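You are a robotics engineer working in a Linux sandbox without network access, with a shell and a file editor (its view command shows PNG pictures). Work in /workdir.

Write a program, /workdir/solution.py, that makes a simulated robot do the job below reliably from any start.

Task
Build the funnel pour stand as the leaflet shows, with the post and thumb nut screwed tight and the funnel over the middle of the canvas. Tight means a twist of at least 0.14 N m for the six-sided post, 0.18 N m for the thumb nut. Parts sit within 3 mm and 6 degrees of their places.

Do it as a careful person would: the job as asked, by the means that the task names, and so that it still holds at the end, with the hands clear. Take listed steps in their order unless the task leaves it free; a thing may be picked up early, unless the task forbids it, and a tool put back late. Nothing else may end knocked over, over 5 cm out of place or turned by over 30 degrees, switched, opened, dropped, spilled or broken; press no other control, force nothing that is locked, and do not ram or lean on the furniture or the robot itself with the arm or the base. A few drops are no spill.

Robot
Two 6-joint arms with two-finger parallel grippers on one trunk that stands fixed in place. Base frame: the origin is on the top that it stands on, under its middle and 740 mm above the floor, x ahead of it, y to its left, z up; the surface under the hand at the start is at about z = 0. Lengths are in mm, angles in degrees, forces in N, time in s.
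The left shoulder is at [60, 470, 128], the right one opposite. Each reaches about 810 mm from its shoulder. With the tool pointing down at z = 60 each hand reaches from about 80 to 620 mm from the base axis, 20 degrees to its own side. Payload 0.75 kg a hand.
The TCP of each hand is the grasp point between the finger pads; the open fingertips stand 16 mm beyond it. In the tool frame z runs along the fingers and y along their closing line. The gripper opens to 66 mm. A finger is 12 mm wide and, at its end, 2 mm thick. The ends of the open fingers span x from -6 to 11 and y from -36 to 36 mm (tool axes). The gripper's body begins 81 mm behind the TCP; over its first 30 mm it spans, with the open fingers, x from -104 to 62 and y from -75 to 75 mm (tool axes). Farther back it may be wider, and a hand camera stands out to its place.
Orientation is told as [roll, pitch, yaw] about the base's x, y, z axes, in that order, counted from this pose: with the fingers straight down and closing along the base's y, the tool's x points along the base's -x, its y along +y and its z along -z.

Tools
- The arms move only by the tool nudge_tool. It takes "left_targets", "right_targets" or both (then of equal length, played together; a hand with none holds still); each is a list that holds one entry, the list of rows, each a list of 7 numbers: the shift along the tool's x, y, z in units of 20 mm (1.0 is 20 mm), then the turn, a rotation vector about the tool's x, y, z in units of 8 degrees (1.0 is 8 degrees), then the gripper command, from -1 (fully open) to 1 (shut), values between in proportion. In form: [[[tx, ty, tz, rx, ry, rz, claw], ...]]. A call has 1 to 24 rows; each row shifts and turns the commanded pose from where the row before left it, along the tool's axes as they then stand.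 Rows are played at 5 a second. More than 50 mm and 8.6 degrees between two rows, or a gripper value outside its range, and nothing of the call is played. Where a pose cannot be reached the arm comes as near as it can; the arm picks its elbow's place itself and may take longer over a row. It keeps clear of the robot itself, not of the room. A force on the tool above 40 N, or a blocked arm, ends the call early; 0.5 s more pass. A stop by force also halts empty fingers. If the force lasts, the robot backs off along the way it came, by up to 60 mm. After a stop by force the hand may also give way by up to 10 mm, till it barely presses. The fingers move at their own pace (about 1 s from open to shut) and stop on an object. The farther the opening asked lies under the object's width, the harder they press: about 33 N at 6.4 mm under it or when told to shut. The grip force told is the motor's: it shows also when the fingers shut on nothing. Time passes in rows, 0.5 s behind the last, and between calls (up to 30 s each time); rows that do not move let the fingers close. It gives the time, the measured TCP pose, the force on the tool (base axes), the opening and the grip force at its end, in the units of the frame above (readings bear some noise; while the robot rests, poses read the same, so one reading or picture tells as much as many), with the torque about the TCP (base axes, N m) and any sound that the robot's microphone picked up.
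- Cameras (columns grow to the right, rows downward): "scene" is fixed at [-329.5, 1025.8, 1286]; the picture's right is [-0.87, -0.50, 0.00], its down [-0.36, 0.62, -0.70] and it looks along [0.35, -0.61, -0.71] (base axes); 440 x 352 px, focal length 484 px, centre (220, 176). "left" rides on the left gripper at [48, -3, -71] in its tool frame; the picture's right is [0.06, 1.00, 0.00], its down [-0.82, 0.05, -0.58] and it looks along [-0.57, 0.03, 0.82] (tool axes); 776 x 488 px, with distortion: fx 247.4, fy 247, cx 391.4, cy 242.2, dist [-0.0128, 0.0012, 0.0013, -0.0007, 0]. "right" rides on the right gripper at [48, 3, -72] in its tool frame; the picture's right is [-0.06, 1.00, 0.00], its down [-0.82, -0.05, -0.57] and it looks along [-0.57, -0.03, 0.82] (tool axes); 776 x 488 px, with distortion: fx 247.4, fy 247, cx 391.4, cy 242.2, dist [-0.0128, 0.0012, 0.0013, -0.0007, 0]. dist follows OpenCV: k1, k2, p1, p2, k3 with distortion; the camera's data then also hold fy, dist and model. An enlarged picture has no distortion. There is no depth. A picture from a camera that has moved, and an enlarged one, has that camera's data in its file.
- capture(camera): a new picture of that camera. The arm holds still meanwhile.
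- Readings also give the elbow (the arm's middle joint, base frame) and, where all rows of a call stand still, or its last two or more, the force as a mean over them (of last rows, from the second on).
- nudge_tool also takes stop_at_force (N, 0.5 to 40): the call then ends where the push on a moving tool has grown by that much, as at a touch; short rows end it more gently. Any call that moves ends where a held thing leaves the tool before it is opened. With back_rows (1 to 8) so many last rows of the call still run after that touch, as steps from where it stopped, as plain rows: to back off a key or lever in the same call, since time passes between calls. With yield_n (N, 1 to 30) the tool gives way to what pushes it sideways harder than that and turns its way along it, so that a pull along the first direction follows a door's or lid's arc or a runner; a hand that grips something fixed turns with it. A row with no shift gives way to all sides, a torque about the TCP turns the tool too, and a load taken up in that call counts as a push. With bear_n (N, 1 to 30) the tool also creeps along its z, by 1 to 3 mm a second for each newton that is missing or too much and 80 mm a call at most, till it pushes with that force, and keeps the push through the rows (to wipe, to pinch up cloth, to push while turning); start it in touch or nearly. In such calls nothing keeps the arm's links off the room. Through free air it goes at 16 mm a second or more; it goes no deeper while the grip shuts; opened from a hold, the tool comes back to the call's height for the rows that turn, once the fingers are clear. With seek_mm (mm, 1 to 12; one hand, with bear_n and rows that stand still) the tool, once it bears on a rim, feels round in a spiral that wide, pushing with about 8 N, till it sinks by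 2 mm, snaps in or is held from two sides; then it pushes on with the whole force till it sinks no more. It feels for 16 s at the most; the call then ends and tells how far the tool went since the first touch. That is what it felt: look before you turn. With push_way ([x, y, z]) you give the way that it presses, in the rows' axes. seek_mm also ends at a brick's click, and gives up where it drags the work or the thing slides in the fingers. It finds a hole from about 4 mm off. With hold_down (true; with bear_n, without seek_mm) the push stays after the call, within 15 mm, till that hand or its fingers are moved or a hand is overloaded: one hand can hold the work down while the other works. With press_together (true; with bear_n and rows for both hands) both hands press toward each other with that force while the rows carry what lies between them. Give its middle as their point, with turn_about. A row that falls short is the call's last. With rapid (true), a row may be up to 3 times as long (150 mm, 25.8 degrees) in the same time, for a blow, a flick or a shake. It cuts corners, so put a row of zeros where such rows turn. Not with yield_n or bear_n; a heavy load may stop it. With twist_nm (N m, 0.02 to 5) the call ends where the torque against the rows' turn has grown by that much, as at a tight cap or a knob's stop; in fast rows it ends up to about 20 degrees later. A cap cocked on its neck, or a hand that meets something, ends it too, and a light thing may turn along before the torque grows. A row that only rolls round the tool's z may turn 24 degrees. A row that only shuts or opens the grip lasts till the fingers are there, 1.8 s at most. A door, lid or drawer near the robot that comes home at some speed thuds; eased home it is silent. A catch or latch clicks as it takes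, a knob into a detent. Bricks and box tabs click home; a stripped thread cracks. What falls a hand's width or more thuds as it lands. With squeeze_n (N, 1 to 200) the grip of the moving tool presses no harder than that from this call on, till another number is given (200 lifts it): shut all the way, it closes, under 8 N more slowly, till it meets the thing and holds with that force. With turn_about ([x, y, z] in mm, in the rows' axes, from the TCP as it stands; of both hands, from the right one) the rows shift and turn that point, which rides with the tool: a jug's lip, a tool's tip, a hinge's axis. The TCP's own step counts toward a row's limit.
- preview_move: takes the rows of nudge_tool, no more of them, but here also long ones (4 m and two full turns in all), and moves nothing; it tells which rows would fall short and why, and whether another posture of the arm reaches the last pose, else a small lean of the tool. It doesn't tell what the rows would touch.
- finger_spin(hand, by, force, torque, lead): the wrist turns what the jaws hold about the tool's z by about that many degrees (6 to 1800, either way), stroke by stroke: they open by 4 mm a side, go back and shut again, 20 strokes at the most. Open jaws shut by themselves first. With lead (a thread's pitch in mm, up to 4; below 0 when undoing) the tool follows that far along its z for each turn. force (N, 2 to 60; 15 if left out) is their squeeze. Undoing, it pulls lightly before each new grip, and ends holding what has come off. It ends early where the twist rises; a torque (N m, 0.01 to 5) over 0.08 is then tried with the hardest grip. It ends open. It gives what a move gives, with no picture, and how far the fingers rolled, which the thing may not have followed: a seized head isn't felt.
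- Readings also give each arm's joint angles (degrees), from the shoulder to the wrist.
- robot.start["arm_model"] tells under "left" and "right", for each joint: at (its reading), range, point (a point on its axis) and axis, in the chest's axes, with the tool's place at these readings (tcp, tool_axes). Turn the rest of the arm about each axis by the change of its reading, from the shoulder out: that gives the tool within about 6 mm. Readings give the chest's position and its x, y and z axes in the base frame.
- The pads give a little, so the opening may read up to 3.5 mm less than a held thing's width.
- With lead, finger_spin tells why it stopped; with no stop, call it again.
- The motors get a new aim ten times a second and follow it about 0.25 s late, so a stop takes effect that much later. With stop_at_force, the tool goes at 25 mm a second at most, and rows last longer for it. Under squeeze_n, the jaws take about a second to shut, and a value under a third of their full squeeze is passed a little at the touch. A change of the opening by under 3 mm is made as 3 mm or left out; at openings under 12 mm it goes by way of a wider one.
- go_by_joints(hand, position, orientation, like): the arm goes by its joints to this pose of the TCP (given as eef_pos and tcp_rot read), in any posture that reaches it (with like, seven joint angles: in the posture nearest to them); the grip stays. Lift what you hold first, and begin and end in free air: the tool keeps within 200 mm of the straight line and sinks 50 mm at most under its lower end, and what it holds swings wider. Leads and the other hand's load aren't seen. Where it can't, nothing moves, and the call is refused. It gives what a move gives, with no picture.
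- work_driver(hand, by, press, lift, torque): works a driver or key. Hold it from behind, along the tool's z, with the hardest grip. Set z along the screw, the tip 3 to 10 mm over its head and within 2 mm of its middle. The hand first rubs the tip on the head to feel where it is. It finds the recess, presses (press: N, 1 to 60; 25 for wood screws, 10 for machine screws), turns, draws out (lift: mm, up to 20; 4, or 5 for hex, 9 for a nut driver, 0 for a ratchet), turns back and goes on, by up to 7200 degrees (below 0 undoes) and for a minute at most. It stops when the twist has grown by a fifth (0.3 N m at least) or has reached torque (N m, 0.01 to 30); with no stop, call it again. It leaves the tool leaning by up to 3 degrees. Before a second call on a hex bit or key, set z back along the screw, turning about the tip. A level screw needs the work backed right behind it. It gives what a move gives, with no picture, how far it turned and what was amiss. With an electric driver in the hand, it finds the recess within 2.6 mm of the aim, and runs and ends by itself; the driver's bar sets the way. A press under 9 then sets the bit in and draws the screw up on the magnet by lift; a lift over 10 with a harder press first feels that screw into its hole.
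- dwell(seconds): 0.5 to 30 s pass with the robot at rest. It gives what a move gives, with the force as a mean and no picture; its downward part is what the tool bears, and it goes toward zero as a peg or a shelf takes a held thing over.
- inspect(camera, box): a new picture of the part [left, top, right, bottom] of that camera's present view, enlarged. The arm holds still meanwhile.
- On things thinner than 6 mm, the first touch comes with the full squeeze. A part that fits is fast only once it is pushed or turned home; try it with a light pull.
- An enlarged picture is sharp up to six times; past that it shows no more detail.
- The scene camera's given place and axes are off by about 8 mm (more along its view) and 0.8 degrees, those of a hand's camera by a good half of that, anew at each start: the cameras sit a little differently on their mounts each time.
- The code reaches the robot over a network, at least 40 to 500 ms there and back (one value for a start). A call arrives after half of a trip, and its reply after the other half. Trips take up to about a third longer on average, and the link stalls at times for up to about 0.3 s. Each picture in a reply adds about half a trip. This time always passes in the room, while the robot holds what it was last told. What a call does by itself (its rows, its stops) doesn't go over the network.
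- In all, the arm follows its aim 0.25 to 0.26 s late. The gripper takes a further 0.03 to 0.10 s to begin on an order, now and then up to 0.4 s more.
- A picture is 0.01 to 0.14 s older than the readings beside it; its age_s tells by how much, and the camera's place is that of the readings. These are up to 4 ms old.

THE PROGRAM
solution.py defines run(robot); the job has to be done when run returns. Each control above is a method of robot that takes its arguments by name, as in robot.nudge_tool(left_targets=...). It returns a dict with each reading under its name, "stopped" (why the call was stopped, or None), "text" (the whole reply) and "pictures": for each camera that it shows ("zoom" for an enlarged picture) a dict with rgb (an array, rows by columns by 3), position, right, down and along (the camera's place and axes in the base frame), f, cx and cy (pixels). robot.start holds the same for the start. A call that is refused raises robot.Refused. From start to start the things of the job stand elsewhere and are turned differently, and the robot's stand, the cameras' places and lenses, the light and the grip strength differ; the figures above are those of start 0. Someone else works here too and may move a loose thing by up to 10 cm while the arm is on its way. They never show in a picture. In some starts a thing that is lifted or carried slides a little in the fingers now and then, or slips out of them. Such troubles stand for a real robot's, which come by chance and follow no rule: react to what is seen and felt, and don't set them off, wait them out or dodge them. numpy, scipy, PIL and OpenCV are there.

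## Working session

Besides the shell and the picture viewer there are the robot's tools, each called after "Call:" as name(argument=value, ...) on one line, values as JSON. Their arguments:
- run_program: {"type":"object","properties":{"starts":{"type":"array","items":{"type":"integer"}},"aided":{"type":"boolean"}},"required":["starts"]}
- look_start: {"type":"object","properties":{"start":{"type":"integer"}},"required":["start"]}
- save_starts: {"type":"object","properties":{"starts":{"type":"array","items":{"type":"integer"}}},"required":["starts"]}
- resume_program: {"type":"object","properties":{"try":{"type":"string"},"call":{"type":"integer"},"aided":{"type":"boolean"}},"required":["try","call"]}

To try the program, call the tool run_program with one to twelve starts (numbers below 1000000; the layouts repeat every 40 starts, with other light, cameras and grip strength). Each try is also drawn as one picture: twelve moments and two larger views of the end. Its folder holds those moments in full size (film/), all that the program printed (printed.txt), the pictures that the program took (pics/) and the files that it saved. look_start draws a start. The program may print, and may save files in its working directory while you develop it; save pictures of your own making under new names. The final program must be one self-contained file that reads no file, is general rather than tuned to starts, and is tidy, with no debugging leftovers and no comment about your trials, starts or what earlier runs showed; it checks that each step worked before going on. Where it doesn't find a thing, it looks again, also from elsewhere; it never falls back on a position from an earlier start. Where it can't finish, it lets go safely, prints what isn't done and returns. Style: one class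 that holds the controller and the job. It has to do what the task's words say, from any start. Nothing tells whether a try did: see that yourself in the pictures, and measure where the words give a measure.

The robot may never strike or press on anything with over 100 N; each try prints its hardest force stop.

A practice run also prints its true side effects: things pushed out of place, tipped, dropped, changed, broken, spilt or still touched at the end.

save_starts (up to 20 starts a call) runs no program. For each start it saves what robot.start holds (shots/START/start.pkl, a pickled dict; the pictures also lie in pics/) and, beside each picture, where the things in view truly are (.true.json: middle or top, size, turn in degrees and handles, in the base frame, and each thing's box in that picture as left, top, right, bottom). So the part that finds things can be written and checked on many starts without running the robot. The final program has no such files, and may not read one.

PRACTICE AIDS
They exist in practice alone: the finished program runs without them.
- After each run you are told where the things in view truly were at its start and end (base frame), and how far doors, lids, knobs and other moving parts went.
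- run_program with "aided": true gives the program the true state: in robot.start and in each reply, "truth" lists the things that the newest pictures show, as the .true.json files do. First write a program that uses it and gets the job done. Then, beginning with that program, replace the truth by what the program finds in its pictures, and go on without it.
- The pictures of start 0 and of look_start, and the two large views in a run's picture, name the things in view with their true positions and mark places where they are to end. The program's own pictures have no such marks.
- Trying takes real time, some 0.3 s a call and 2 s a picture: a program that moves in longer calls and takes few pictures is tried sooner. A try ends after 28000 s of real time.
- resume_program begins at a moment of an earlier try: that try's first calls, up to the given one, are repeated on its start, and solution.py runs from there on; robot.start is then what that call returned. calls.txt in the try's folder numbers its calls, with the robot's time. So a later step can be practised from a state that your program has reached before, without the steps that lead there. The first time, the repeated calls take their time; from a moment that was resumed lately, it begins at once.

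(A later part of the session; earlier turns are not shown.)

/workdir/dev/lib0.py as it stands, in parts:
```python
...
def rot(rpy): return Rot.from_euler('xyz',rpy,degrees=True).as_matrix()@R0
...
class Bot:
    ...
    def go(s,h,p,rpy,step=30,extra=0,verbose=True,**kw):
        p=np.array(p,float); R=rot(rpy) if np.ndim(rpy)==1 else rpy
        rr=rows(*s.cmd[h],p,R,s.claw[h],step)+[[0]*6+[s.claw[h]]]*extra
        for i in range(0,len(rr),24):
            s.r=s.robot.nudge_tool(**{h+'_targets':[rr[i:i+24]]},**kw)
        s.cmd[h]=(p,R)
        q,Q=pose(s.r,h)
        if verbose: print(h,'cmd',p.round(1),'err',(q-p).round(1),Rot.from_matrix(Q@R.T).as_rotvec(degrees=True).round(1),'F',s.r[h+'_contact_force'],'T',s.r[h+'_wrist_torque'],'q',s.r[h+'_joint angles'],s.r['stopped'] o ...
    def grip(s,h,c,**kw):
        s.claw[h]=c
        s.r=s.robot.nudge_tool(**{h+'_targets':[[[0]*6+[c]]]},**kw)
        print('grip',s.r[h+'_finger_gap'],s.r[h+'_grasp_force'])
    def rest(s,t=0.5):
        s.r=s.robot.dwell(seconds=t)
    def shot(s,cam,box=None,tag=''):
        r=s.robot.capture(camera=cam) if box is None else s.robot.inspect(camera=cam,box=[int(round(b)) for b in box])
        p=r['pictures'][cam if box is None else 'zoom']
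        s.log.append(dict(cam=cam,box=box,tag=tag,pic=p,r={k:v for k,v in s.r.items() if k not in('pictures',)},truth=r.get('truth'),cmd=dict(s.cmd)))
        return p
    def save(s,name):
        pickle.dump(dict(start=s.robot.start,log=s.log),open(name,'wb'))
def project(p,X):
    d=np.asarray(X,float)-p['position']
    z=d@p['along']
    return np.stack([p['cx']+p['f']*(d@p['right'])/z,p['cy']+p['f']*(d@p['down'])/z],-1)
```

```bash
cd /workdir; head -66 runs/004_start39/printed.txt | cut -c1-130 | sed 's/right cmd//'
```

```text
/workdir/runs/004_start39 2
 [ 280. -250.  150.] err [ 1.9  0.5 -1.4] [-0.3  0.4  0. ] F [6.8, 7.3, 1.7] T [-0.17, 0.27, -0.03] q [44.8, -6.2, 0.0, 1
[281.5, -249.9, 148.1] [-0.3, 0.4, 0.0] [7.07, 6.0, 0.79]
[281.5, -249.9, 148.1] [-0.3, 0.4, 0.0] [6.76, 5.69, 0.41]
[281.0, -250.0, 148.1] [-0.3, 0.4, 0.0] [6.44, 5.99, 0.79]
axis 0
 [ 281.5 -250.   150. ] err [-0.5 -0.1 -1.8] [-0.3  0.4  0. ] F [3.7, 4.8, 0.0] T [-0.1, 0.19, -0.03] q [44.8, -6.4, 0.0,
 [ 283. -250.  150.] err [-1.7 -0.3 -1.8] [-0.3  0.4  0. ] F [-0.1, -0.1, -2.5] T [-0.04, 0.16, -0.08] q [44.7, -6.4, 0.0
 [ 284.5 -250.   150. ] err [-2.  -0.6 -1.6] [-0.3  0.3  0. ] F [-3.9, -2.2, -3.8] T [-0.02, 0.11, -0.06] q [44.6, -6.4, 
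 [ 286. -250.  150.] err [-2.6 -1.3 -1.2] [-0.2  0.3  0. ] F [-4.1, -3.4, -1.9] T [-0.12, 0.25, -0.04] q [44.4, -6.4, 0.0
 [ 287.5 -250.   150. ] err [-2.4 -1.5 -0.2] [-0.1  0.1  0. ] F [-6.5, -4.9, -0.9] T [-0.06, 0.16, -0.03] q [44.1, -6.4, 
 [ 289. -250.  150.] err [-2.2 -1.1  0.3] [0.  0.1 0. ] F [-6.4, -5.1, -1.9] T [-0.05, 0.16, -0.01] q [43.9, -6.1, 0.0, 1
 [ 287.5 -250.   150. ] err [-0.6 -1.1  0.4] [0. 0. 0.] F [-1.9, -2.5, -2.1] T [0.05, 0.05, -0.06] q [43.9, -6.1, 0.0, 11
 [ 286. -250.  150.] err [ 0.6 -0.6  0.4] [0.  0.  0.1] F [-1.1, -2.1, -0.8] T [0.0, 0.04, 0.02] q [44.0, -6.1, 0.0, 112.
 [ 284.5 -250.   150. ] err [1.2 0.2 0.2] [0.  0.  0.1] F [4.5, 4.7, 1.3] T [-0.04, 0.09, -0.01] q [44.3, -6.1, 0.0, 112.
 [ 283. -250.  150.] err [2.4 0.3 0.2] [0. 0. 0.] F [5.4, 4.6, 2.5] T [0.01, 0.1, 0.02] q [44.3, -6.2, 0.0, 112.2, 0.0, 7
 [ 281.5 -250.   150. ] err [ 2.2  0.2 -1. ] [-0.2  0.2  0. ] F [7.6, 6.7, 0.8] T [-0.01, 0.07, 0.03] q [44.5, -6.2, 0.0,
 [ 280. -250.  150.] err [ 1.6 -0.5 -2.1] [-0.4  0.4  0. ] F [7.8, 7.2, 1.8] T [-0.21, 0.27, 0.04] q [44.7, -6.3, 0.0, 11
 [ 278.5 -250.   150. ] err [ 1.8  0.4 -1.9] [-0.3  0.3  0. ] F [8.3, 8.1, 2.1] T [-0.15, 0.2, -0.01] q [45.0, -6.4, 0.0,
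 [ 277. -250.  150.] err [ 1.2 -0.4 -2.1] [-0.4  0.4  0. ] F [7.5, 6.7, 2.0] T [-0.25, 0.3, -0.03] q [45.2, -6.7, 0.0, 11
 [ 275.5 -250.   150. ] err [ 2.  -0.2 -1.8] [-0.3  0.3  0.1] F [6.8, 7.4, 1.5] T [-0.12, 0.18, 0.04] q [45.3, -6.9, 0.0,
 [ 274. -250.  150.] err [ 1.1  0.5 -1.9] [-0.4  0.3  0.1] F [6.6, 7.4, 1.1] T [-0.23, 0.32, 0.0] q [45.6, -7.0, 0.0, 113
 [ 275.5 -250.   150. ] err [-0.5  0.4 -1.8] [-0.3  0.3  0.1] F [3.7, 4.9, -0.3] T [-0.09, 0.18, -0.05] q [45.6, -7.1, 0.
 [ 277. -250.  150.] err [-1.  -0.3 -1.8] [-0.3  0.3  0. ] F [1.6, 3.6, -2.3] T [-0.04, 0.11, -0.03] q [45.5, -7.1, 0.0, 
 [ 278.5 -250.   150. ] err [-2.2 -0.5 -1.7] [-0.3  0.3  0. ] F [-1.8, -0.6, -3.1] T [-0.03, 0.08, -0.02] q [45.4, -7.1, 
 [ 280. -250.  150.] err [-2.4 -0.7 -1.5] [-0.2  0.2  0. ] F [-3.5, -3.3, -4.1] T [0.0, 0.01, 0.01] q [45.2, -7.1, 0.0, 1
axis 1
 [ 280.  -248.5  150. ] err [-1.3 -1.6  0. ] [-0.1  0.   0. ] F [-5.2, -6.8, -1.5] T [-0.03, 0.07, -0.03] q [45.2, -7.1, 
 [ 280. -247.  150.] err [-1.1 -2.8  0.2] [0. 0. 0.] F [-5.3, -6.2, -2.6] T [0.04, 0.05, -0.03] q [45.2, -7.1, 0.0, 113.2
 [ 280.  -245.5  150. ] err [-0.2 -1.9  0.5] [ 0.  -0.1  0.1] F [-5.5, -5.9, -1.8] T [0.12, -0.1, 0.02] q [45.4, -6.7, 0.
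 [ 280. -244.  150.] err [-0.7 -2.1  0.7] [ 0.1 -0.1  0.1] F [-4.3, -5.7, -2.6] T [0.19, -0.1, -0.01] q [45.6, -6.6, 0.0,
 [ 280.  -242.5  150. ] err [-0.8 -2.6 -0.1] [0.  0.  0.1] F [-4.5, -5.9, -2.6] T [-0.03, 0.07, 0.01] q [45.7, -6.3, 0.0,
 [ 280. -241.  150.] err [-0.3 -2.6  0. ] [ 0.  -0.1  0.1] F [-6.0, -6.4, -2.8] T [0.07, -0.03, 0.01] q [45.8, -6.2, 0.0,
 [ 280.  -242.5  150. ] err [-0.7 -0.4  0.7] [ 0.1 -0.1  0.1] F [-4.2, -4.4, -2.3] T [0.17, -0.03, -0.04] q [46.0, -6.2, 
 [ 280. -244.  150.] err [0.  0.7 0.2] [ 0.1 -0.1  0. ] F [0.4, 0.7, 0.0] T [0.15, -0.06, -0.01] q [45.9, -6.2, 0.0, 112.
 [ 280.  -245.5  150. ] err [0.2 2.  0.2] [ 0.  -0.1  0. ] F [2.7, 3.5, 0.4] T [0.07, -0.05, -0.04] q [45.8, -6.2, 0.0, 1
 [ 280. -247.  150.] err [ 0.7  2.  -0.2] [-0.1  0.   0. ] F [5.8, 6.6, 0.3] T [0.06, 0.02, -0.04] q [45.6, -6.2, 0.0, 11
 [ 280.  -248.5  150. ] err [ 0.2  2.1 -1.5] [-0.2  0.2  0. ] F [5.8, 7.2, 1.7] T [-0.12, 0.14, -0.03] q [45.4, -6.2, 0.0
 [ 280. -250.  150.] err [ 0.3  1.6 -2.1] [-0.3  0.3  0.1] F [7.5, 6.7, 0.9] T [-0.11, 0.18, -0.05] q [45.2, -6.3, 0.0, 1
 [ 280.  -251.5  150. ] err [ 0.   2.3 -2. ] [-0.3  0.3  0. ] F [7.5, 7.4, 1.3] T [-0.14, 0.14, -0.04] q [45.1, -6.4, 0.0
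 [ 280. -253.  150.] err [ 0.4  1.6 -2.1] [-0.3  0.3  0. ] F [6.7, 7.4, 1.1] T [-0.18, 0.22, -0.03] q [44.8, -6.7, 0.0, 1
 [ 280.  -254.5  150. ] err [ 0.4  2.  -1.9] [-0.3  0.2  0. ] F [7.5, 7.3, 2.4] T [-0.11, 0.16, -0.02] q [44.6, -6.9, 0.0
 [ 280. -256.  150.] err [-0.1  1.1 -2.2] [-0.4  0.3  0. ] F [6.6, 8.0, 1.7] T [-0.23, 0.3, -0.07] q [44.4, -7.1, 0.0, 11
 [ 280.  -254.5  150. ] err [ 0.2 -0.8 -1.8] [-0.3  0.3  0. ] F [2.7, 2.2, -2.3] T [-0.02, 0.04, 0.03] q [44.3, -7.2, 0.0
 [ 280. -253.  150.] err [ 0.  -2.  -1.7] [-0.3  0.3  0. ] F [-1.0, -1.9, -2.7] T [0.01, 0.03, 0.02] q [44.4, -7.2, 0.0, 
 [ 280.  -251.5  150. ] err [-0.7 -2.3 -1.8] [-0.3  0.2  0. ] F [-2.7, -3.1, -2.9] T [0.07, -0.03, 0.0] q [44.6, -7.2, 0.
 [ 280. -250.  150.] err [-0.5 -2.7 -0.4] [-0.1  0.1  0. ] F [-3.6, -4.2, -3.5] T [0.12, -0.08, 0.0] q [44.7, -7.2, 0.0, 
axis 2
 [ 280.  -250.   151.5] err [-0.2 -2.2 -1.5] [-0.1  0.   0. ] F [-4.0, -3.8, -3.9] T [0.27, -0.27, -0.05] q [44.7, -7.2, 
 [ 280. -250.  153.] err [ 0.1 -2.1 -1.5] [-0.1  0.   0. ] F [-3.0, -4.0, -4.6] T [0.24, -0.23, 0.04] q [44.7, -7.2, 0.0,
 [ 280.  -250.   154.5] err [ 0.3 -1.9 -2.1] [-0.1  0.   0. ] F [-3.3, -3.9, -4.2] T [0.27, -0.28, 0.01] q [44.7, -7.2, 0
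 [ 280. -250.  156.] err [-0.2 -2.1 -2.6] [-0.2  0.2  0. ] F [-2.0, -2.9, -4.5] T [0.26, -0.24, 0.06] q [44.8, -7.2, 0.0,
 [ 280.  -250.   157.5] err [ 0.1 -1.4 -2. ] [-0.2  0.1  0. ] F [-1.8, -2.0, -4.7] T [0.27, -0.27, 0.02] q [44.8, -7.2, 0
 [ 280. -250.  159.] err [-0.2 -1.3 -3.1] [-0.2  0.2  0. ] F [-1.3, -2.1, -4.8] T [0.28, -0.25, -0.01] q [44.9, -7.2, 0.0
 [ 280.  -250.   157.5] err [ 0.2 -1.3 -1.3] [-0.2  0.2  0. ] F [0.6, 0.9, -2.5] T [0.09, -0.13, 0.0] q [44.9, -7.2, 0.0,
 [ 280. -250.  156.] err [ 0.2 -1.2  0.3] [-0.2  0.1  0. ] F [2.4, 2.1, 1.6] T [-0.23, 0.3, 0.0] q [44.9, -7.2, 0.0, 112.
 [ 280.  -250.   154.5] err [ 0.6 -0.8  1.7] [-0.1  0.   0. ] F [2.1, 2.3, 1.4] T [-0.25, 0.31, -0.03] q [44.9, -7.2, 0.0
 [ 280. -250.  153.] err [ 1.1 -0.3  2.5] [ 0.1 -0.2  0. ] F [2.1, 1.6, 4.7] T [-0.23, 0.3, 0.01] q [44.9, -7.2, 0.0, 112
 [ 280.  -250.   151.5] err [ 1.  -0.1  3. ] [ 0.2 -0.2  0. ] F [1.5, 1.0, 3.9] T [-0.21, 0.27, 0.02] q [44.9, -7.2, 0.0,
 [ 280. -250.  150.] err [ 0.9 -0.2  3.4] [ 0.2 -0.3  0. ] F [1.0, 0.3, 4.0] T [-0.25, 0.25, 0.04] q [44.9, -7.2, 0.0, 11
 [ 280.  -250.   148.5] err [ 1.  -0.2  3.4] [ 0.3 -0.4  0. ] F [0.5, 0.6, 4.8] T [-0.28, 0.31, 0.0] q [44.9, -7.2, 0.0, 
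 [ 280. -250.  147.] err [ 0.9 -0.2  3.5] [ 0.3 -0.4  0. ] F [0.7, -0.1, 4.7] T [-0.26, 0.29, 0.03] q [44.9, -7.2, 0.0, 1
 [ 280.  -250.   145.5] err [ 0.7 -0.2  3.7] [ 0.3 -0.4  0.1] F [0.2, -0.3, 5.0] T [-0.26, 0.29, -0.01] q [44.9, -7.1, 0.
 [ 280. -250.  144.] err [ 0.8 -0.2  4. ] [ 0.3 -0.4  0.1] F [0.6, 0.2, 4.5] T [-0.28, 0.25, 0.02] q [44.9, -7.0, 0.0, 11
 [ 280.  -250.   145.5] err [ 0.7 -0.2  2.4] [ 0.3 -0.3  0.1] F [-1.0, -1.3, 0.8] T [0.12, -0.11, -0.03] q [44.9, -7.0, 0
 [ 280. -250.  147.] err [ 0.6 -0.4  0.8] [ 0.2 -0.3  0.1] F [-1.2, -1.7, -1.7] T [0.28, -0.27, -0.02] q [44.9, -7.0, 0.0
```

```bash
cd /workdir; cat >> dev/lib0.py <<'E'
def zoom_at(b,h,X,mag=4,tag=''):
    p=b.shot(h,tag=tag+'_full')
    u=project(p,X); w,hh=776/mag/2,488/mag/2
    u[0]=np.clip(u[0],w,776-w); u[1]=np.clip(u[1],hh,488-hh)
    b.shot(h,[u[0]-w,u[1]-hh,u[0]+w,u[1]+hh],tag=tag)
E
cat > solution.py <<'E'
import sys; sys.path.insert(0,'/workdir/dev')
from lib0 import *
def run(robot):
    b=Bot(robot); h='right'
    b.go('left',[260,250,220],[0,0,0])
    b.go(h,[300,-60,200],[0,0,0]); b.rest(); b.shot(h,tag='pan')
    b.go(h,[200,0,200],[0,0,0]); b.rest(); b.shot(h,tag='pan')
    b.go(h,[200,0,80],[0,0,0]); b.rest(); zoom_at(b,h,[220,10,8],3,'stud?')
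    b.go(h,[300,0,80],[0,0,0]); b.rest(); zoom_at(b,h,[390,10,8],3,'stud?')
    b.go(h,[200,-100,120],[0,0,0])
    b.go(h,[130,-232,70],[0,0,0]); b.rest(); zoom_at(b,h,[183,-232,11],3,'nut')
    b.go(h,[190,-228,90],[0,0,0]); b.rest(); zoom_at(b,h,[288,-225,28],3,'divider')
    b.go(h,[300,-228,110],[0,0,0]); b.rest(); zoom_at(b,h,[288,-225,28],3,'divider')
    b.go(h,[200,-300,100],[0,0,0]); b.rest(); zoom_at(b,h,[285,-300,16],1.5,'ring')
    b.go(h,[300,-300,100],[0,0,0]); b.rest(); zoom_at(b,h,[285,-300,16],1.5,'ring')
    b.go(h,[250,-335,110],[0,0,0]); b.rest(); zoom_at(b,h,[405,-335,82],1.7,'post')
    b.go(h,[320,-262,110],[0,0,0]); b.rest(); zoom_at(b,h,[416,-262,31],3,'sleeve')
    b.go(h,[320,-200,130],[0,0,0]); b.rest(); zoom_at(b,h,[390,-195,31],2.5,'holder')
    b.go(h,[380,-111,100],[0,0,0]); b.rest(); zoom_at(b,h,[439,-111,20],2.5,'funnel')
    b.go(h,[250,-250,200],[0,0,0])
    h='left'
    b.go(h,[300,229,110],[0,0,0]); b.rest(); zoom_at(b,h,[352,229,21],4,'riser')
    b.go(h,[140,275,70],[0,0,0]); b.rest(); b.shot(h,tag='canvas')
    b.go(h,[140,275,200],[0,0,0])
    b.go(h,[280,90,200],[0,0,90])
    b.go(h,[280,90,50],[0,0,90]); b.rest(); zoom_at(b,h,[275,275,30],2,'canvas')
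    b.save('log.pkl')
E
```

```text
(no output)
```

Call:
run_program(starts=[39], aided=true)

```text
start 39: the program ran to its end; ended at 67 s after 66 calls; force stops 0; side effects: none; picture: runs/005_start39/film.png
truly, at the start (base frame, mm): drip pan middle [305.0, 10.0, 11.0], turned -90.0 degrees; canvas riser middle [352.0, 229.0, 21.0], turned -71.0 degrees; canvas riser middle [393.0, 322.0, 21.0], turned 126.0 degrees; canvas riser middle [358.0, 174.0, 21.0], turned 178.0 degrees; small canvas middle [275.0, 275.0, 49.0], turned -90.0 degrees; spacer sleeve middle [416.0, -262.0, 31.0], turned 179.0 degrees; ring arm middle [285.0, -300.0, 16.0], turned -90.0 degrees; pouring funnel middle [439.0, -111.0, 20.0], turned 169.0 degrees; funnel divider middle [288.0, -225.0, 28.0], turned -119.0 degrees; six-sided post middle [405.0, -335.0, 82.0], turned 90.0 degrees; thumb nut middle [183.0, -232.0, 11.0], turned -86.0 degrees; funnel board middle [315.0, -255.0, 31.0], turned -90.0 degrees; funnel stand leaflet middle [585.0, 10.0, 133.0], turned -90.0 degrees; riser board middle [315.0, 275.0, 21.0], turned -90.0 degrees; red painting t-shirt middle [256.0, -529.0, 35.0], its own corners (two of the hem, then the upper outer ends) [[196.0, -553.0, 1.0], [247.0, -506.0, 1.0], [362.0, -540.0, 1.0], [280.0, -568.0, 1.0]], the middle of its top edge [272.0, -550.0, 77.0], 17% lying open
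truly, at the end (base frame, mm): drip pan middle [305.0, 10.0, 11.0], turned -90.0 degrees; canvas riser middle [352.0, 229.0, 21.0], turned -71.0 degrees; canvas riser middle [393.0, 322.0, 21.0], turned 126.0 degrees; canvas riser middle [358.0, 174.0, 21.0], turned 178.0 degrees; canvas riser middle [211.0, 177.0, 21.0], turned 51.0 degrees; small canvas middle [275.0, 275.0, 49.0], turned -90.0 degrees; spacer sleeve middle [416.0, -262.0, 31.0], turned 179.0 degrees; ring arm middle [285.0, -300.0, 16.0], turned -90.0 degrees; pouring funnel middle [439.0, -111.0, 20.0], turned 169.0 degrees; funnel divider middle [288.0, -225.0, 28.0], turned -119.0 degrees; six-sided post middle [405.0, -335.0, 82.0], turned 90.0 degrees; thumb nut middle [183.0, -232.0, 11.0], turned -86.0 degrees; riser board middle [315.0, 275.0, 21.0], turned -90.0 degrees; funnel board middle [315.0, -255.0, 31.0], turned -90.0 degrees; funnel stand leaflet middle [585.0, 10.0, 133.0], turned -90.0 degrees; red painting t-shirt middle [256.0, -529.0, 35.0], its own corners (two of the hem, then the upper outer ends) [[196.0, -553.0, 1.0], [247.0, -506.0, 1.0], [362.0, -540.0, 1.0], [280.0, -568.0, 1.0]], the middle of its top edge [272.0, -550.0, 77.0], 17% lying open
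[]
right cmd [ 200. -100.  120.] err [ 0.6  0.4 -5.4] [-0.9 -0.1  0.2] F [4.4, 11.1, 0.5] T [-0.31, 0.2, 0.03] q [69.4, 10.9, 0.0, 97.9, -0.4, 72.0, 69.3]  []
right cmd [ 130. -232.   70.] err [ 2.1  1.2 -0.7] [-0.4 -0.3 -0. ] F [2.2, 8.6, -0.2] T [-0.29, 0.17, -0.03] q [73.5, -11.2, 0.0, 134.5, -0.5, 57.0, 73.8]  []
right cmd [ 190. -228.   90.] err [-0.1 -2.1 -0.1] [ 0.1 -0.5  0.1] F [-3.3, -6.7, -2.8] T [0.3, -0.2, -0.05] q [61.9, -9.6, 0.0, 128.3, -0.4, 61.0, 62.0]  []
right cmd [ 300. -228.  110.] err [-1.5 -1.9  1.4] [ 0.1 -0.3  0. ] F [-5.1, -6.3, -2.5] T [0.19, -0.34, 0.03] q [45.3, 0.3, 0.0, 112.6, -0.2, 66.9, 45.3]  []
right cmd [ 200. -300.  100.] err [2.5 1.  0.1] [ 0.  -0.2  0.1] F [4.9, 5.8, 0.2] T [-0.09, 0.04, 0.04] q [50.3, -20.3, 0.0, 136.0, -0.2, 64.2, 50.3]  []
right cmd [ 300. -300.  100.] err [-2.6 -1.7  0.3] [0. 0. 0.] F [-5.9, -4.7, 0.0] T [-0.18, 0.09, 0.02] q [35.3, -7.0, 0.0, 123.4, 0.0, 63.7, 35.3]  []
right cmd [ 250. -335.  110.] err [ 2.8  1.4 -0.8] [ 0.2 -0.3  0.1] F [6.9, 4.0, -1.2] T [0.17, -0.34, 0.05] q [35.2, -18.5, 0.0, 132.6, 0.0, 65.6, 35.0]  []
right cmd [ 320. -262.  110.] err [-1.3 -2.2  0.6] [ 0.2 -0.2  0.2] F [-5.2, -4.8, -3.3] T [0.2, -0.29, 0.07] q [38.5, -1.1, 0.0, 114.4, 0.0, 66.5, 38.3]  []
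right cmd [ 320. -200.  130.] err [-0.7 -2.3  1.3] [ 0.1 -0.2  0.2] F [-5.9, -6.2, -2.4] T [0.26, -0.19, -0.02] q [45.9, 5.1, 0.0, 102.4, 0.0, 72.2, 45.7]  []
right cmd [ 380. -111.  100.] err [ 0.8 -2.7  0.9] [0.  0.  0.1] F [-8.8, -8.9, -1.3] T [0.28, -0.18, 0.0] q [48.0, 26.6, 0.0, 76.7, 0.0, 76.8, 47.8]  []
right cmd [ 250. -250.  200.] err [ 2.7  2.  -0.7] [ 0.1 -0.2  0.1] F [5.7, 6.8, 1.0] T [0.31, -0.16, 0.01] q [49.1, -12.1, 0.0, 108.8, 0.0, 83.1, 48.9]  []
left cmd [300. 229. 110.] err [ 0.2 -1.4  5.9] [-0.5 -0.5 -0.1] F [0.6, -1.0, 4.4] T [0.23, 0.14, 0.0] q [45.3, 0.2, 0.0, 111.7, 0.0, 67.4, 45.1]  []
left cmd [140. 275.  70.] err [ 2.4 -1.9  0.9] [ 0.  -0.3  0. ] F [3.7, -8.7, 0.3] T [0.24, 0.22, 0.06] q [67.5, -18.8, 0.0, 141.2, -0.2, 57.5, 67.6]  []
left cmd [140. 275. 200.] err [-0.2  2.9 -4.8] [ 0.2 -0.3  0.2] F [0.0, -0.4, -6.7] T [-0.21, -0.13, 0.03] q [67.7, -28.5, 0.0, 123.3, -0.3, 85.2, 67.9]  []
left cmd [280.  90. 200.] err [-2.8  2.3  1.5] [-0.3 -0.3 -0.2] F [-7.4, 12.6, -6.2] T [-0.26, -0.1, 0.01] q [60.1, 14.8, 0.0, 75.5, -0.1, 89.3, 149.8]  []
left cmd [280.  90.  50.] err [ 0.8 -2.   7.3] [-0.7 -0.5 -0.1] F [0.9, -1.8, 4.5] T [0.23, 0.12, -0.03] q [60.0, 21.8, 0.0, 93.4, 0.0, 63.9, 149.9]  []
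```

```bash
cd /workdir; cat > dev/mont.py <<'E'
import cv2,numpy as np,pickle,sys
def mont(ims,cols,out,scale=1,labels=None):
    h=max(i.shape[0] for i in ims); w=max(i.shape[1] for i in ims)
    rows=(len(ims)+cols-1)//cols
    M=np.zeros((rows*h,cols*w,3),np.uint8)
    for k,i in enumerate(ims):
        i=np.ascontiguousarray(i).copy()
        if labels: cv2.putText(i,str(labels[k]),(3,16),0,0.55,(255,0,255),1,cv2.LINE_AA)
        M[k//cols*h:k//cols*h+i.shape[0],k%cols*w:k%cols*w+i.shape[1]]=i
    if scale!=1: M=cv2.resize(M,None,fx=scale,fy=scale,interpolation=cv2.INTER_AREA)
    cv2.imwrite(out,M[...,::-1])
E
cd dev; python3 -c "
from mont import *
L=pickle.load(open('../runs/005_start39/log.pkl','rb'))['log']
for i,l in enumerate(L): print(i,l['tag'],end='; ')
sel=[0,1,3,5,7,9]
mont([L[i]['pic']['rgb'] for i in sel],2,'../pics/a.png',1,sel)
sel=[11,13,15,17,19,21,23,25,26,28]
mont([L[i]['pic']['rgb'] for i in sel],2,'../pics/b.png',0.85,sel)
print(L[3]['truth'])
"
```

```text
0 pan; 1 pan; 2 stud?_full; 3 stud?; 4 stud?_full; 5 stud?; 6 nut_full; 7 nut; 8 divider_full; 9 divider; 10 divider_full; 11 divider; 12 ring_full; 13 ring; 14 ring_full; 15 ring; 16 post_full; 17 post; 18 sleeve_full; 19 sleeve; 20 holder_full; 21 holder; 22 funnel_full; 23 funnel; 24 riser_full; 25 riser; 26 canvas; 27 canvas_full; 28 canvas; [{'name': 'drip pan', 'centre': [305.0, 10.0, 11.0], 'size': [220.0, 220.0, 22.0], 'yaw': -90.0, 'tilt': 0, 'foot_top_z': [0.0, 22.0]}, {'name': 'canvas riser', 'centre': [352.0, 229.0, 21.0], 'size': [28.0, 28.0, 30.0], 'yaw': -71.0, 'tilt': 0, 'foot_top_z': [6.0, 36.0]}, {'name': 'canvas riser', 'centre': [393.0, 322.0, 21.0], 'size': [28.0, 28.0, 30.0], 'yaw': 126.0, 'tilt': 0, 'foot_top_z': [6.0, 36.0]}, {'name': 'canvas riser', 'centre': [358.0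, 174.0, 21.0], 'size': [28.0, 28.0, 30.0], 'yaw': 178.0, 'tilt': 0, 'foot_top_z': [6.0, 36.0]}, {'name': 'canvas riser', 'centre': [211.0, 177.0, 21.0], 'size': [28.0, 28.0, 30.0], 'yaw': 51.0, 'tilt': 0, 'foot_top_z': [6.0, 36.0]}, {'name': 'small canvas', 'centre': [275.0, 275.0, 49.0], 'size': [150.0, 100.0, 16.0], 'yaw': -90.0, 'tilt': 0, 'foot_top_z': [41.0, 57.0]}, {'name': 'spacer sleeve', 'centre': [416.0, -262.0, 31.0], 'size': [20.0, 20.0, 50.0], 'yaw': 179.0, 'tilt': 0, 'foot_top_z': [6.0, 56.0]}, {'name': 'ring arm', 'centre': [285.0, -300.0, 16.0], 'size': [56.0, 145.0, 20.0], 'yaw': -90.0, 'tilt': 0, 'foot_top_z': [6.0, 26.0]}, {'name': 'pouring funnel', 'centre': [439.0, -111.0, 20.0], 'size': [56.0, 56.0, 74.0], 'yaw': 169.0, 'tilt': 66, 'foot_top_z': [-28.0, 69.0]}, {'name': 'funnel divider', 'centre': [288.0, -225.0, 28.0], 'size': [47.0, 47.0, 43.0], 'yaw': -119.0, 'tilt': 0, 'foot_top_z': [6.0, 49.0]}, {'name': 'six-sided post', 'centre': [405.0, -335.0, 82.0], 'size': [24.0, 24.0, 151.0], 'yaw': 90.0, 'tilt': 0, 'foot_top_z': [6.0, 157.0]}, {'name': 'thumb nut', 'centre': [183.0, -232.0, 11.0], 'size': [30.0, 30.0, 15.0], 'yaw': -86.0, 'tilt': 29, 'foot_top_z': [-3.0, 25.0]}, {'name': 'riser board', 'centre': [315.0, 275.0, 21.0], 'size': [220.0, 250.0, 41.0], 'yaw': -90.0, 'tilt': 0, 'foot_top_z': [0.0, 41.0]}, {'name': 'funnel board', 'centre': [315.0, -255.0, 31.0], 'size': [220.0, 250.0, 62.0], 'yaw': -90.0, 'tilt': 0, 'foot_top_z': [0.0, 62.0]}, {'name': 'yellow towel', 'centre': [285.0, 536.0, 22.0], 'corners': [[177.0, 543.0, 43.0], [276.0, 426.0, 24.0], [425.0, 474.0, 3.0], [300.0, 607.0, 20.0]], 'top_z': 63.0, 'own_corners': [[229.0, 580.0, 1.0], [191.0, 496.0, 28.0], [217.0, 469.0, 1.0], [425.0, 474.0, 3.0]], 'lies_open': 0.28}, {'name': 'funnel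 stand leaflet', 'centre': [585.0, 10.0, 133.0], 'size': [420.0, 193.0, 265.0], 'yaw': -90.0, 'tilt': 0, 'foot_top_z': [0.0, 265.0]}]
```

View /workdir/pics/a.png

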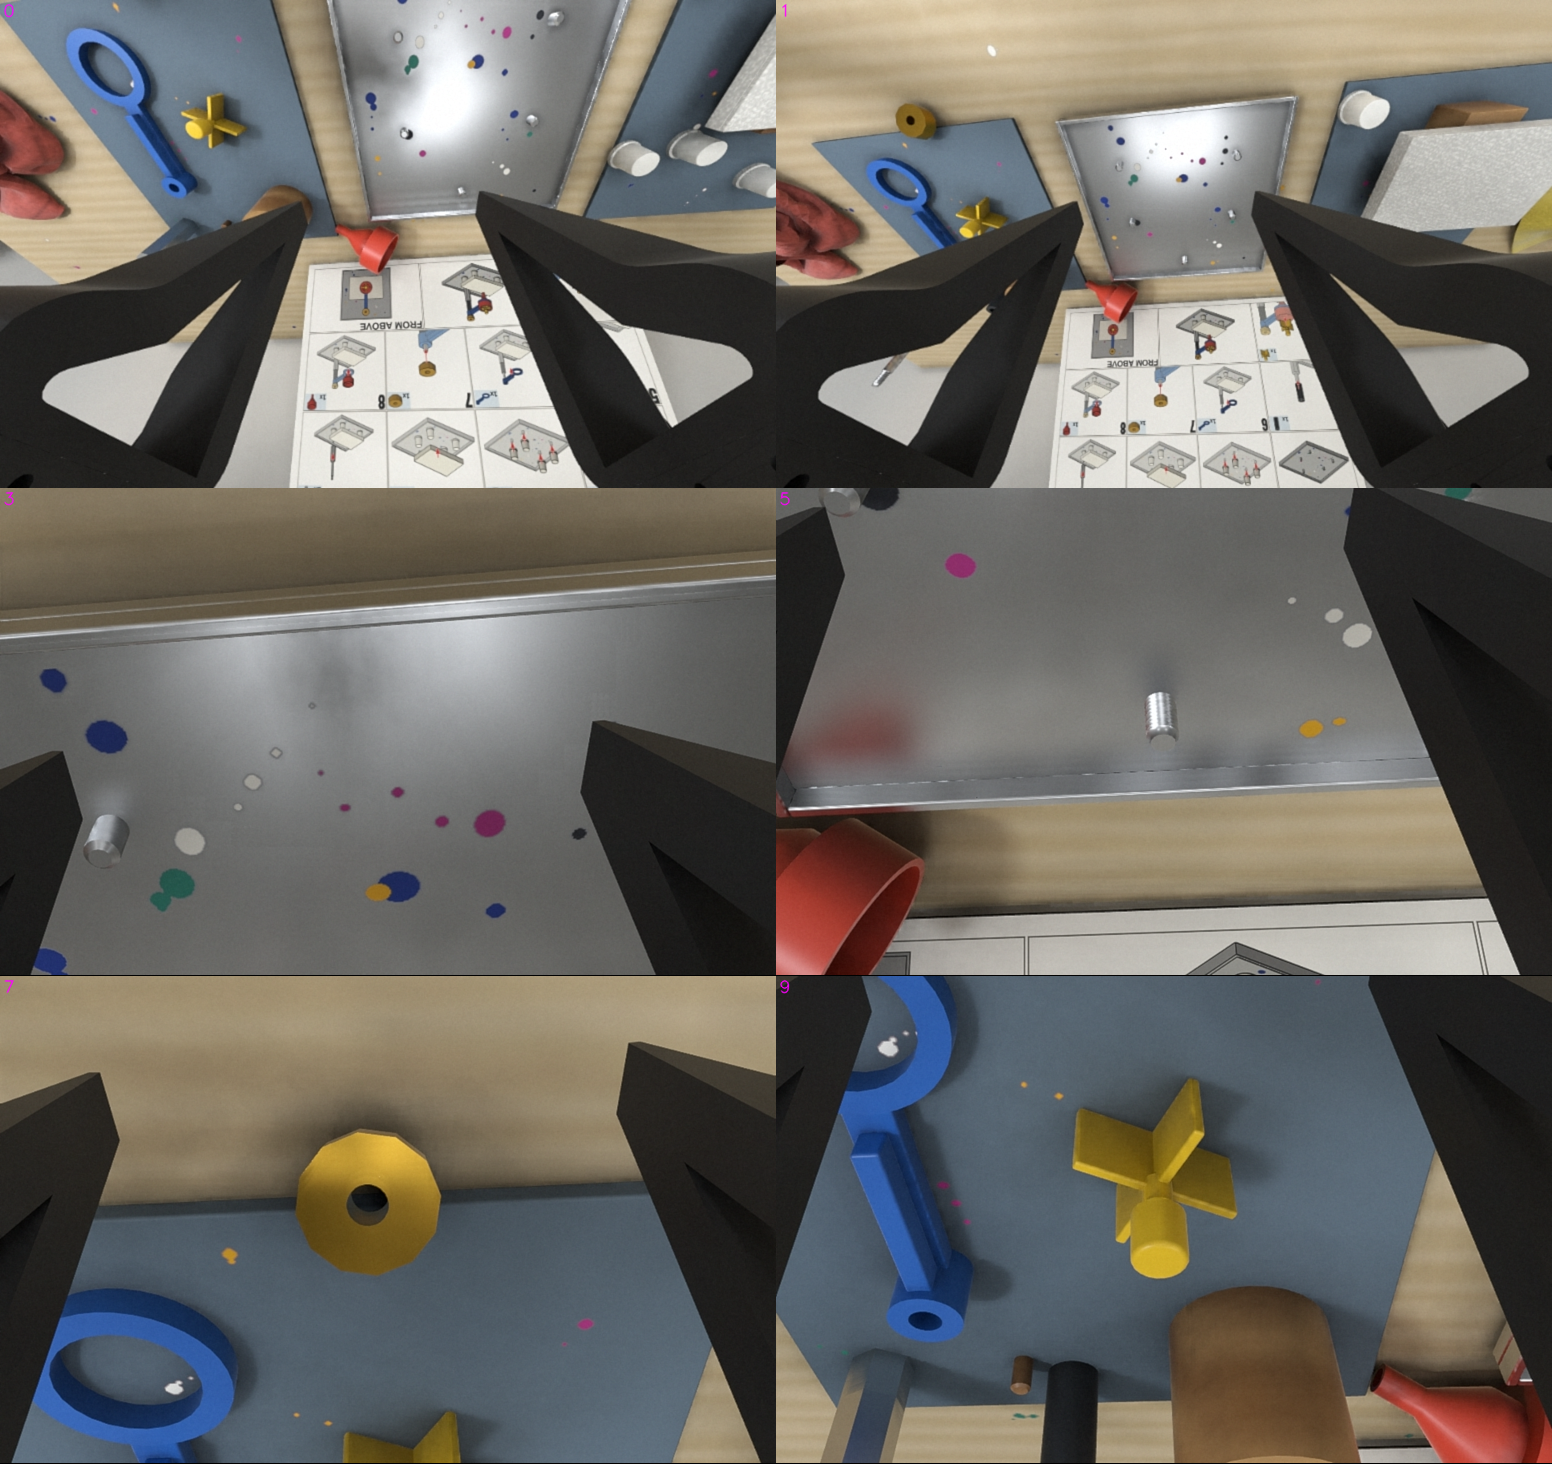

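View /workdir/pics/b.png

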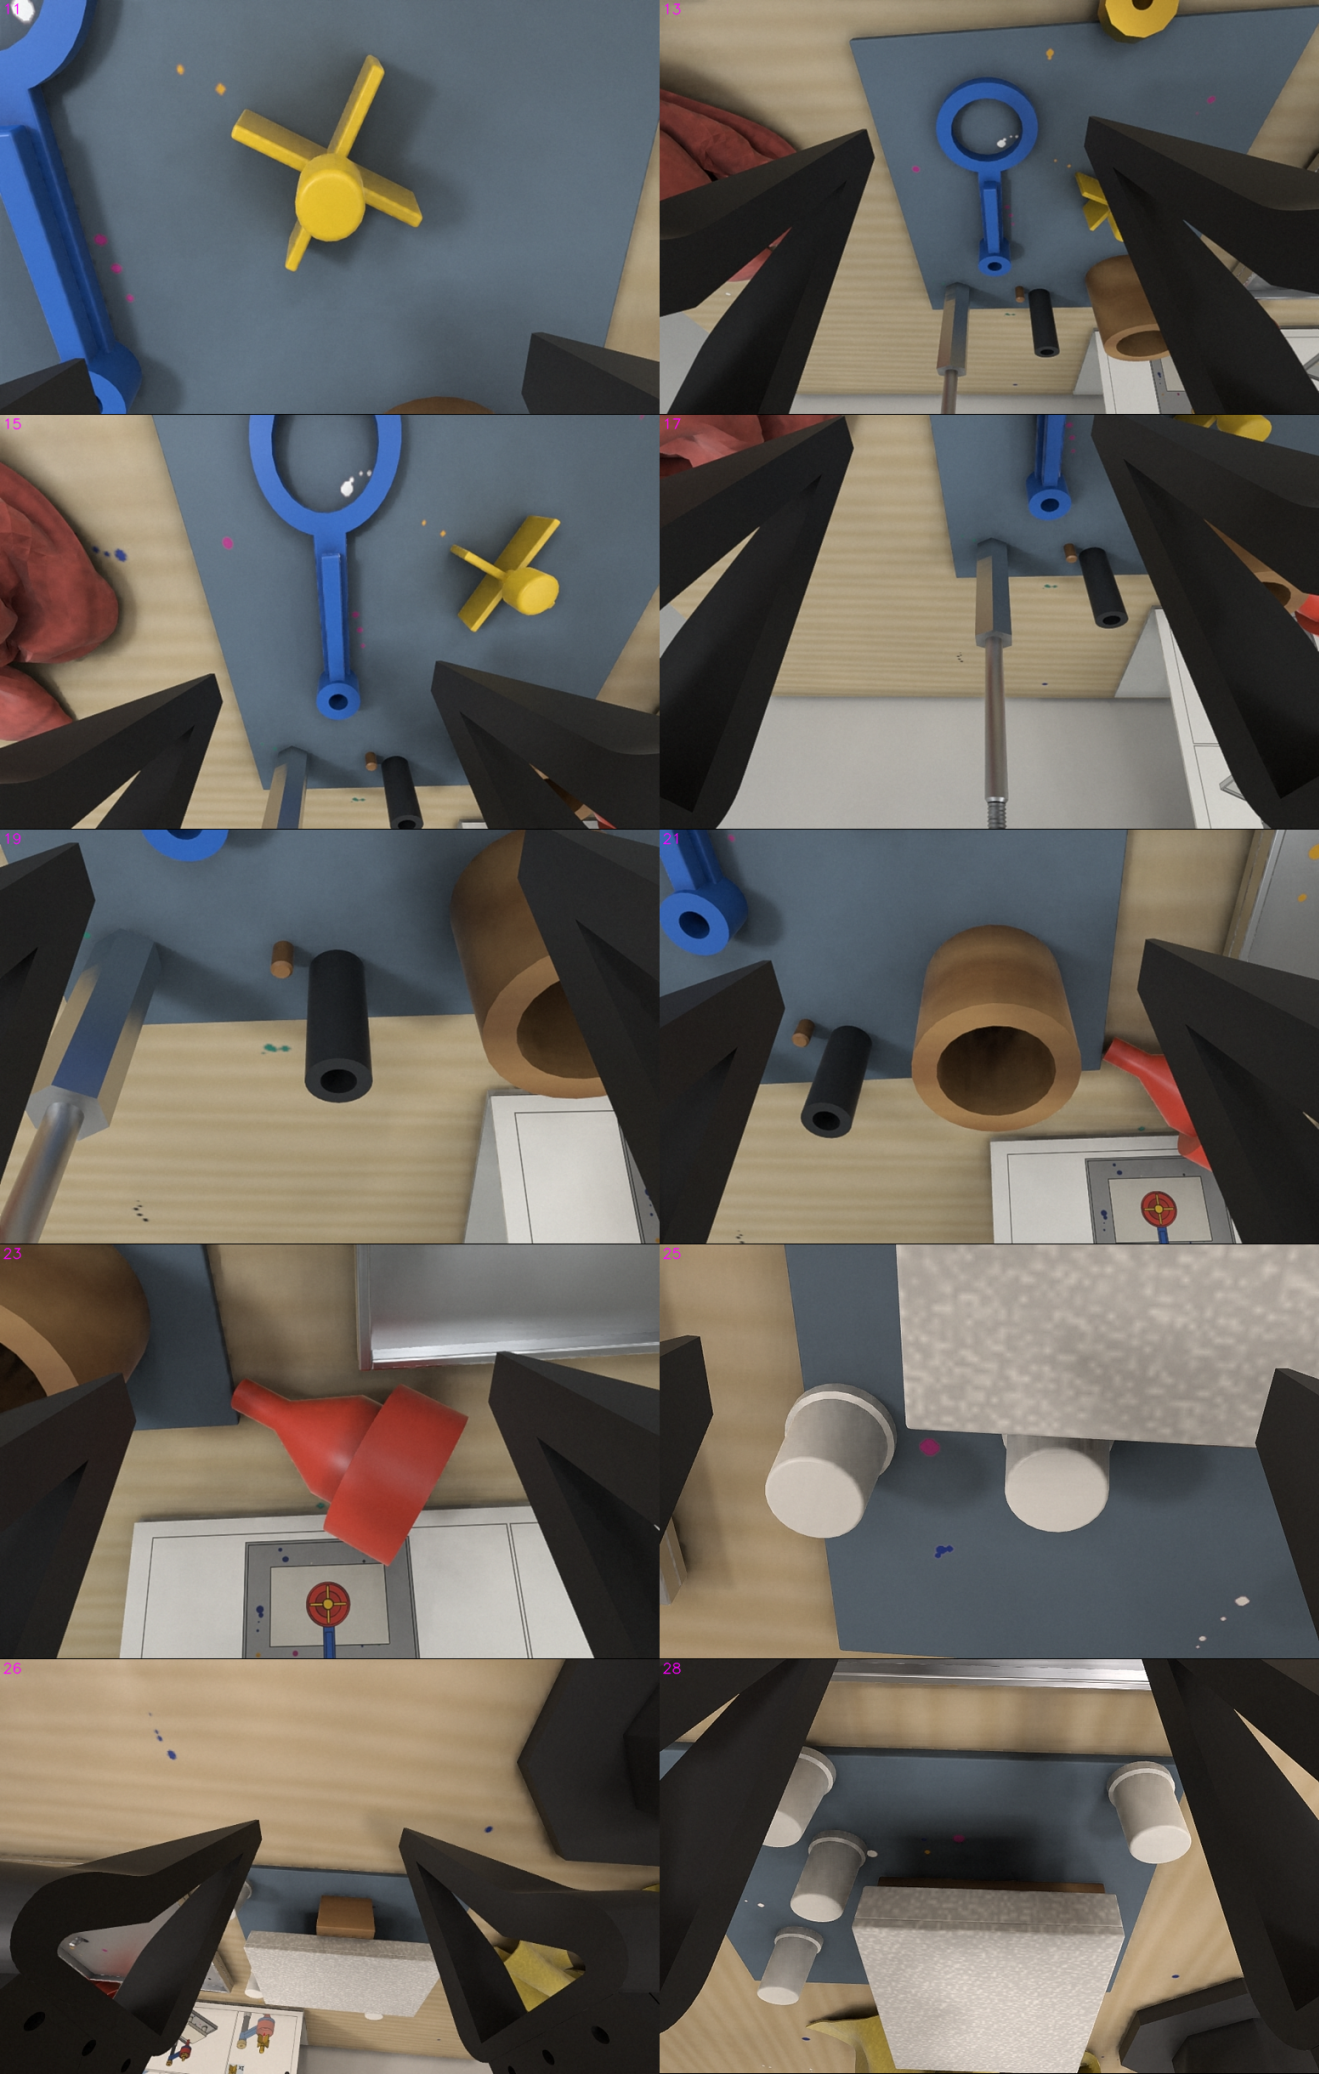

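```bash
cd /workdir; cat > solution.py <<'E'
import sys; sys.path.insert(0,'/workdir/dev')
from lib0 import *
def run(robot):
    b=Bot(robot)
    b.go('left',[300,150,220],[0,0,90])
    b.go('right',[300,-250,300],[0,0,90])
    b.go('right',[300,-170,300],Rot.from_euler('x',50,degrees=True).as_matrix()@rot([0,0,90])); b.rest()
    zoom_at(b,'right',[300,150,300],2.2,'grip')
    b.grip('left',0.3); b.rest()
    zoom_at(b,'right',[300,150,300],2.2,'grip')
    b.grip('left',1); b.rest()
    zoom_at(b,'right',[300,150,300],2.2,'grip')
    b.shot('left')
    b.grip('left',-1)
    b.go('left',[300,150,220],[0,0,0]); b.rest()
    zoom_at(b,'right',[300,150,300],2.2,'grip')
    b.go('right',[300,-250,250],[0,0,0])
    h='left'
    b.go(h,[200,136,90],[0,0,0]); b.rest(); zoom_at(b,h,[259,136,12],4,'riser')
    b.go(h,[259,200,120],[0,0,-90]); b.rest(); zoom_at(b,h,[259,136,12],4,'riser')
    b.go(h,[259,40,120],[0,0,90])
    b.go(h,[259,50,50],[0,0,90]); b.rest(); zoom_at(b,h,[259,136,12],4,'riser')
    b.go(h,[259,50,120],[0,0,90])
    b.go(h,[150,136,120],[0,0,0])
    b.go(h,[150,136,40],[0,0,0]); b.rest(); zoom_at(b,h,[259,136,12],4,'riser')
    b.save('log.pkl')
E
```

```text
(no output)
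```

Call:
run_program(starts=[1])

```text
start 1: the program ran to its end; ended at 53 s after 40 calls; force stops 0; side effects: none; picture: runs/006_start1/film.png
truly, at the start (base frame, mm): drip pan middle [355.0, 10.0, 11.0], turned -90.0 degrees; canvas riser middle [461.0, 334.0, 21.0], turned -79.0 degrees; canvas riser middle [411.0, 187.0, 21.0], turned 75.0 degrees; canvas riser middle [259.0, 136.0, 12.0], turned -10.0 degrees; canvas riser middle [320.0, 158.0, 19.0], turned 10.0 degrees; small canvas middle [325.0, 275.0, 49.0], turned -90.0 degrees; spacer sleeve middle [458.0, -123.0, 17.0], turned -40.0 degrees; ring arm middle [335.0, -300.0, 16.0], turned -90.0 degrees; pouring funnel middle [484.0, -233.0, 43.0], turned -1.0 degrees; funnel divider middle [379.0, -182.0, 28.0], turned 137.0 degrees; six-sided post middle [455.0, -335.0, 82.0], turned 90.0 degrees; thumb nut middle [242.0, -204.0, 14.0], turned 103.0 degrees; funnel board middle [365.0, -255.0, 31.0], turned -90.0 degrees; riser board middle [365.0, 275.0, 21.0], turned -90.0 degrees; funnel stand leaflet middle [648.0, 54.0, 133.0], turned -90.0 degrees; red painting t-shirt middle [306.0, -529.0, 35.0], its own corners (two of the hem, then the upper outer ends) [[246.0, -553.0, 1.0], [297.0, -506.0, 1.0], [412.0, -540.0, 1.0], [330.0, -568.0, 1.0]], the middle of its top edge [322.0, -550.0, 77.0], 17% lying open
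truly, at the end (base frame, mm): drip pan middle [355.0, 10.0, 11.0], turned -90.0 degrees; canvas riser middle [461.0, 334.0, 21.0], turned -79.0 degrees; canvas riser middle [411.0, 187.0, 21.0], turned 75.0 degrees; canvas riser middle [259.0, 136.0, 12.0], turned -10.0 degrees; canvas riser middle [320.0, 158.0, 19.0], turned 10.0 degrees; small canvas middle [325.0, 275.0, 49.0], turned -90.0 degrees; spacer sleeve middle [458.0, -123.0, 17.0], turned -40.0 degrees; ring arm middle [335.0, -300.0, 16.0], turned -90.0 degrees; pouring funnel middle [484.0, -233.0, 43.0], turned -1.0 degrees; funnel divider middle [379.0, -182.0, 28.0], turned 137.0 degrees; six-sided post middle [455.0, -335.0, 82.0], turned 90.0 degrees; thumb nut middle [242.0, -204.0, 14.0], turned 103.0 degrees; riser board middle [365.0, 275.0, 21.0], turned -90.0 degrees; funnel board middle [365.0, -255.0, 31.0], turned -90.0 degrees; red painting t-shirt middle [306.0, -529.0, 35.0], its own corners (two of the hem, then the upper outer ends) [[246.0, -553.0, 1.0], [297.0, -506.0, 1.0], [412.0, -540.0, 1.0], [330.0, -568.0, 1.0]], the middle of its top edge [322.0, -550.0, 77.0], 17% lying open; yellow towel middle [335.0, 536.0, 22.0], its own corners [[279.0, 580.0, 1.0], [241.0, 496.0, 28.0], [267.0, 469.0, 1.0], [475.0, 474.0, 3.0]], 28% lying open
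left cmd [300. 150. 220.] err [ 1.3 -0.4 -3.1] [ 0.3  0.1 -0.1] F [8.9, -12.7, 4.5] T [0.19, 0.3, 0.01] q [53.1, 8.3, 0.0, 81.7, -0.1, 90.3, 142.9]  []
right cmd [ 300. -250.  300.] err [ 3.   1.1 -2.1] [ 0.1 -0.1 -0.4] F [7.7, 6.6, 4.0] T [0.2, -0.27, -0.02] q [42.3, -4.6, 0.0, 81.9, 0.0, 102.5, -47.3]  []
right cmd [ 300. -170.  300.] err [ 0.8 -0.2 -2.1] [-0.6  0.1  0.2] F [9.4, 5.4, 4.5] T [-0.22, 0.1, 0.19] q [31.5, -14.3, 0.0, 105.4, 45.2, 66.1, -69.2]  []
grip 23.5 0.0
grip 0.0 25.7
grip 66.0 0.0
left cmd [300. 150. 220.] err [ 0.4  0.  -2.4] [0.  0.  0.5] F [3.5, -5.2, 2.4] T [0.16, 0.27, 0.02] q [53.0, 8.0, 0.0, 81.9, 0.1, 90.2, 53.5]  []
right cmd [ 300. -250.  250.] err [-1.7 -0.6  0.2] [ 0.2 -0.1  0.4] F [-6.9, -6.2, -6.3] T [0.13, -0.16, 0.03] q [42.6, -6.8, 0.0, 93.5, 0.1, 93.1, 42.1]  []
left cmd [200. 136.  90.] err [ 0.9 -0.8  4.1] [-0.4 -0.6 -0. ] F [2.0, -2.3, 4.2] T [0.21, 0.23, 0.04] q [67.4, 5.8, 0.0, 109.2, -0.4, 64.5, 67.5]  []
left cmd [259. 200. 120.] err [ 0.7 -1.8 -2.8] [ 0.2 -0.1  0.1] F [5.0, -7.8, -1.8] T [-0.1, -0.1, 0.0] q [53.8, -0.1, 0.0, 111.9, -0.2, 68.4, -36.0]  []
left cmd [259.  40. 120.] err [0.1 2.1 1.3] [-0.3 -0.4 -0.3] F [-5.7, 13.7, -2.8] T [-0.35, -0.05, -0.02] q [65.1, 23.9, 0.0, 77.1, -0.2, 78.5, 154.8]  []
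left cmd [259.  50.  50.] err [ 0.5 -2.6  6.7] [-0.8 -0.6  0.1] F [-0.3, -2.5, 4.7] T [0.27, 0.01, 0.02] q [64.8, 26.3, 0.0, 86.1, -0.2, 66.6, 155.0]  []
left cmd [259.  50. 120.] err [ -2.1   1.6 -10.4] [1.4 0.4 0.1] F [1.0, -0.6, -7.3] T [-0.27, -0.1, 0.0] q [64.9, 23.8, 0.0, 79.6, -0.2, 78.0, 155.0]  []
left cmd [150. 136. 120.] err [ 1.6 -0.3 -2.3] [ 0.4 -0.5  0.4] F [3.6, -12.4, 1.0] T [0.25, 0.18, 0.06] q [75.0, 1.7, 0.0, 109.6, -0.6, 69.0, 75.6]  []
left cmd [150. 136.  40.] err [ 2.3 -2.5  4.6] [-0.6 -0.9  0.2] F [0.7, -1.4, 4.5] T [0.2, 0.14, 0.06] q [75.0, 7.9, 0.0, 117.2, -0.8, 54.0, 75.6]  []
```

```bash
cd /workdir/dev; python3 -c "
from mont import *
import glob
L=pickle.load(open(sorted(glob.glob('../runs/*/log.pkl'))[-1],'rb'))['log']
for i,l in enumerate(L): print(i,l['tag'],end='; ')
sel=[1,3,5,8,6,10,12,14,16]
mont([L[i]['pic']['rgb'] for i in sel],3,'../pics/a.png',0.75,sel)
"
```

```text
0 grip_full; 1 grip; 2 grip_full; 3 grip; 4 grip_full; 5 grip; 6 ; 7 grip_full; 8 grip; 9 riser_full; 10 riser; 11 riser_full; 12 riser; 13 riser_full; 14 riser; 15 riser_full; 16 riser; 
```

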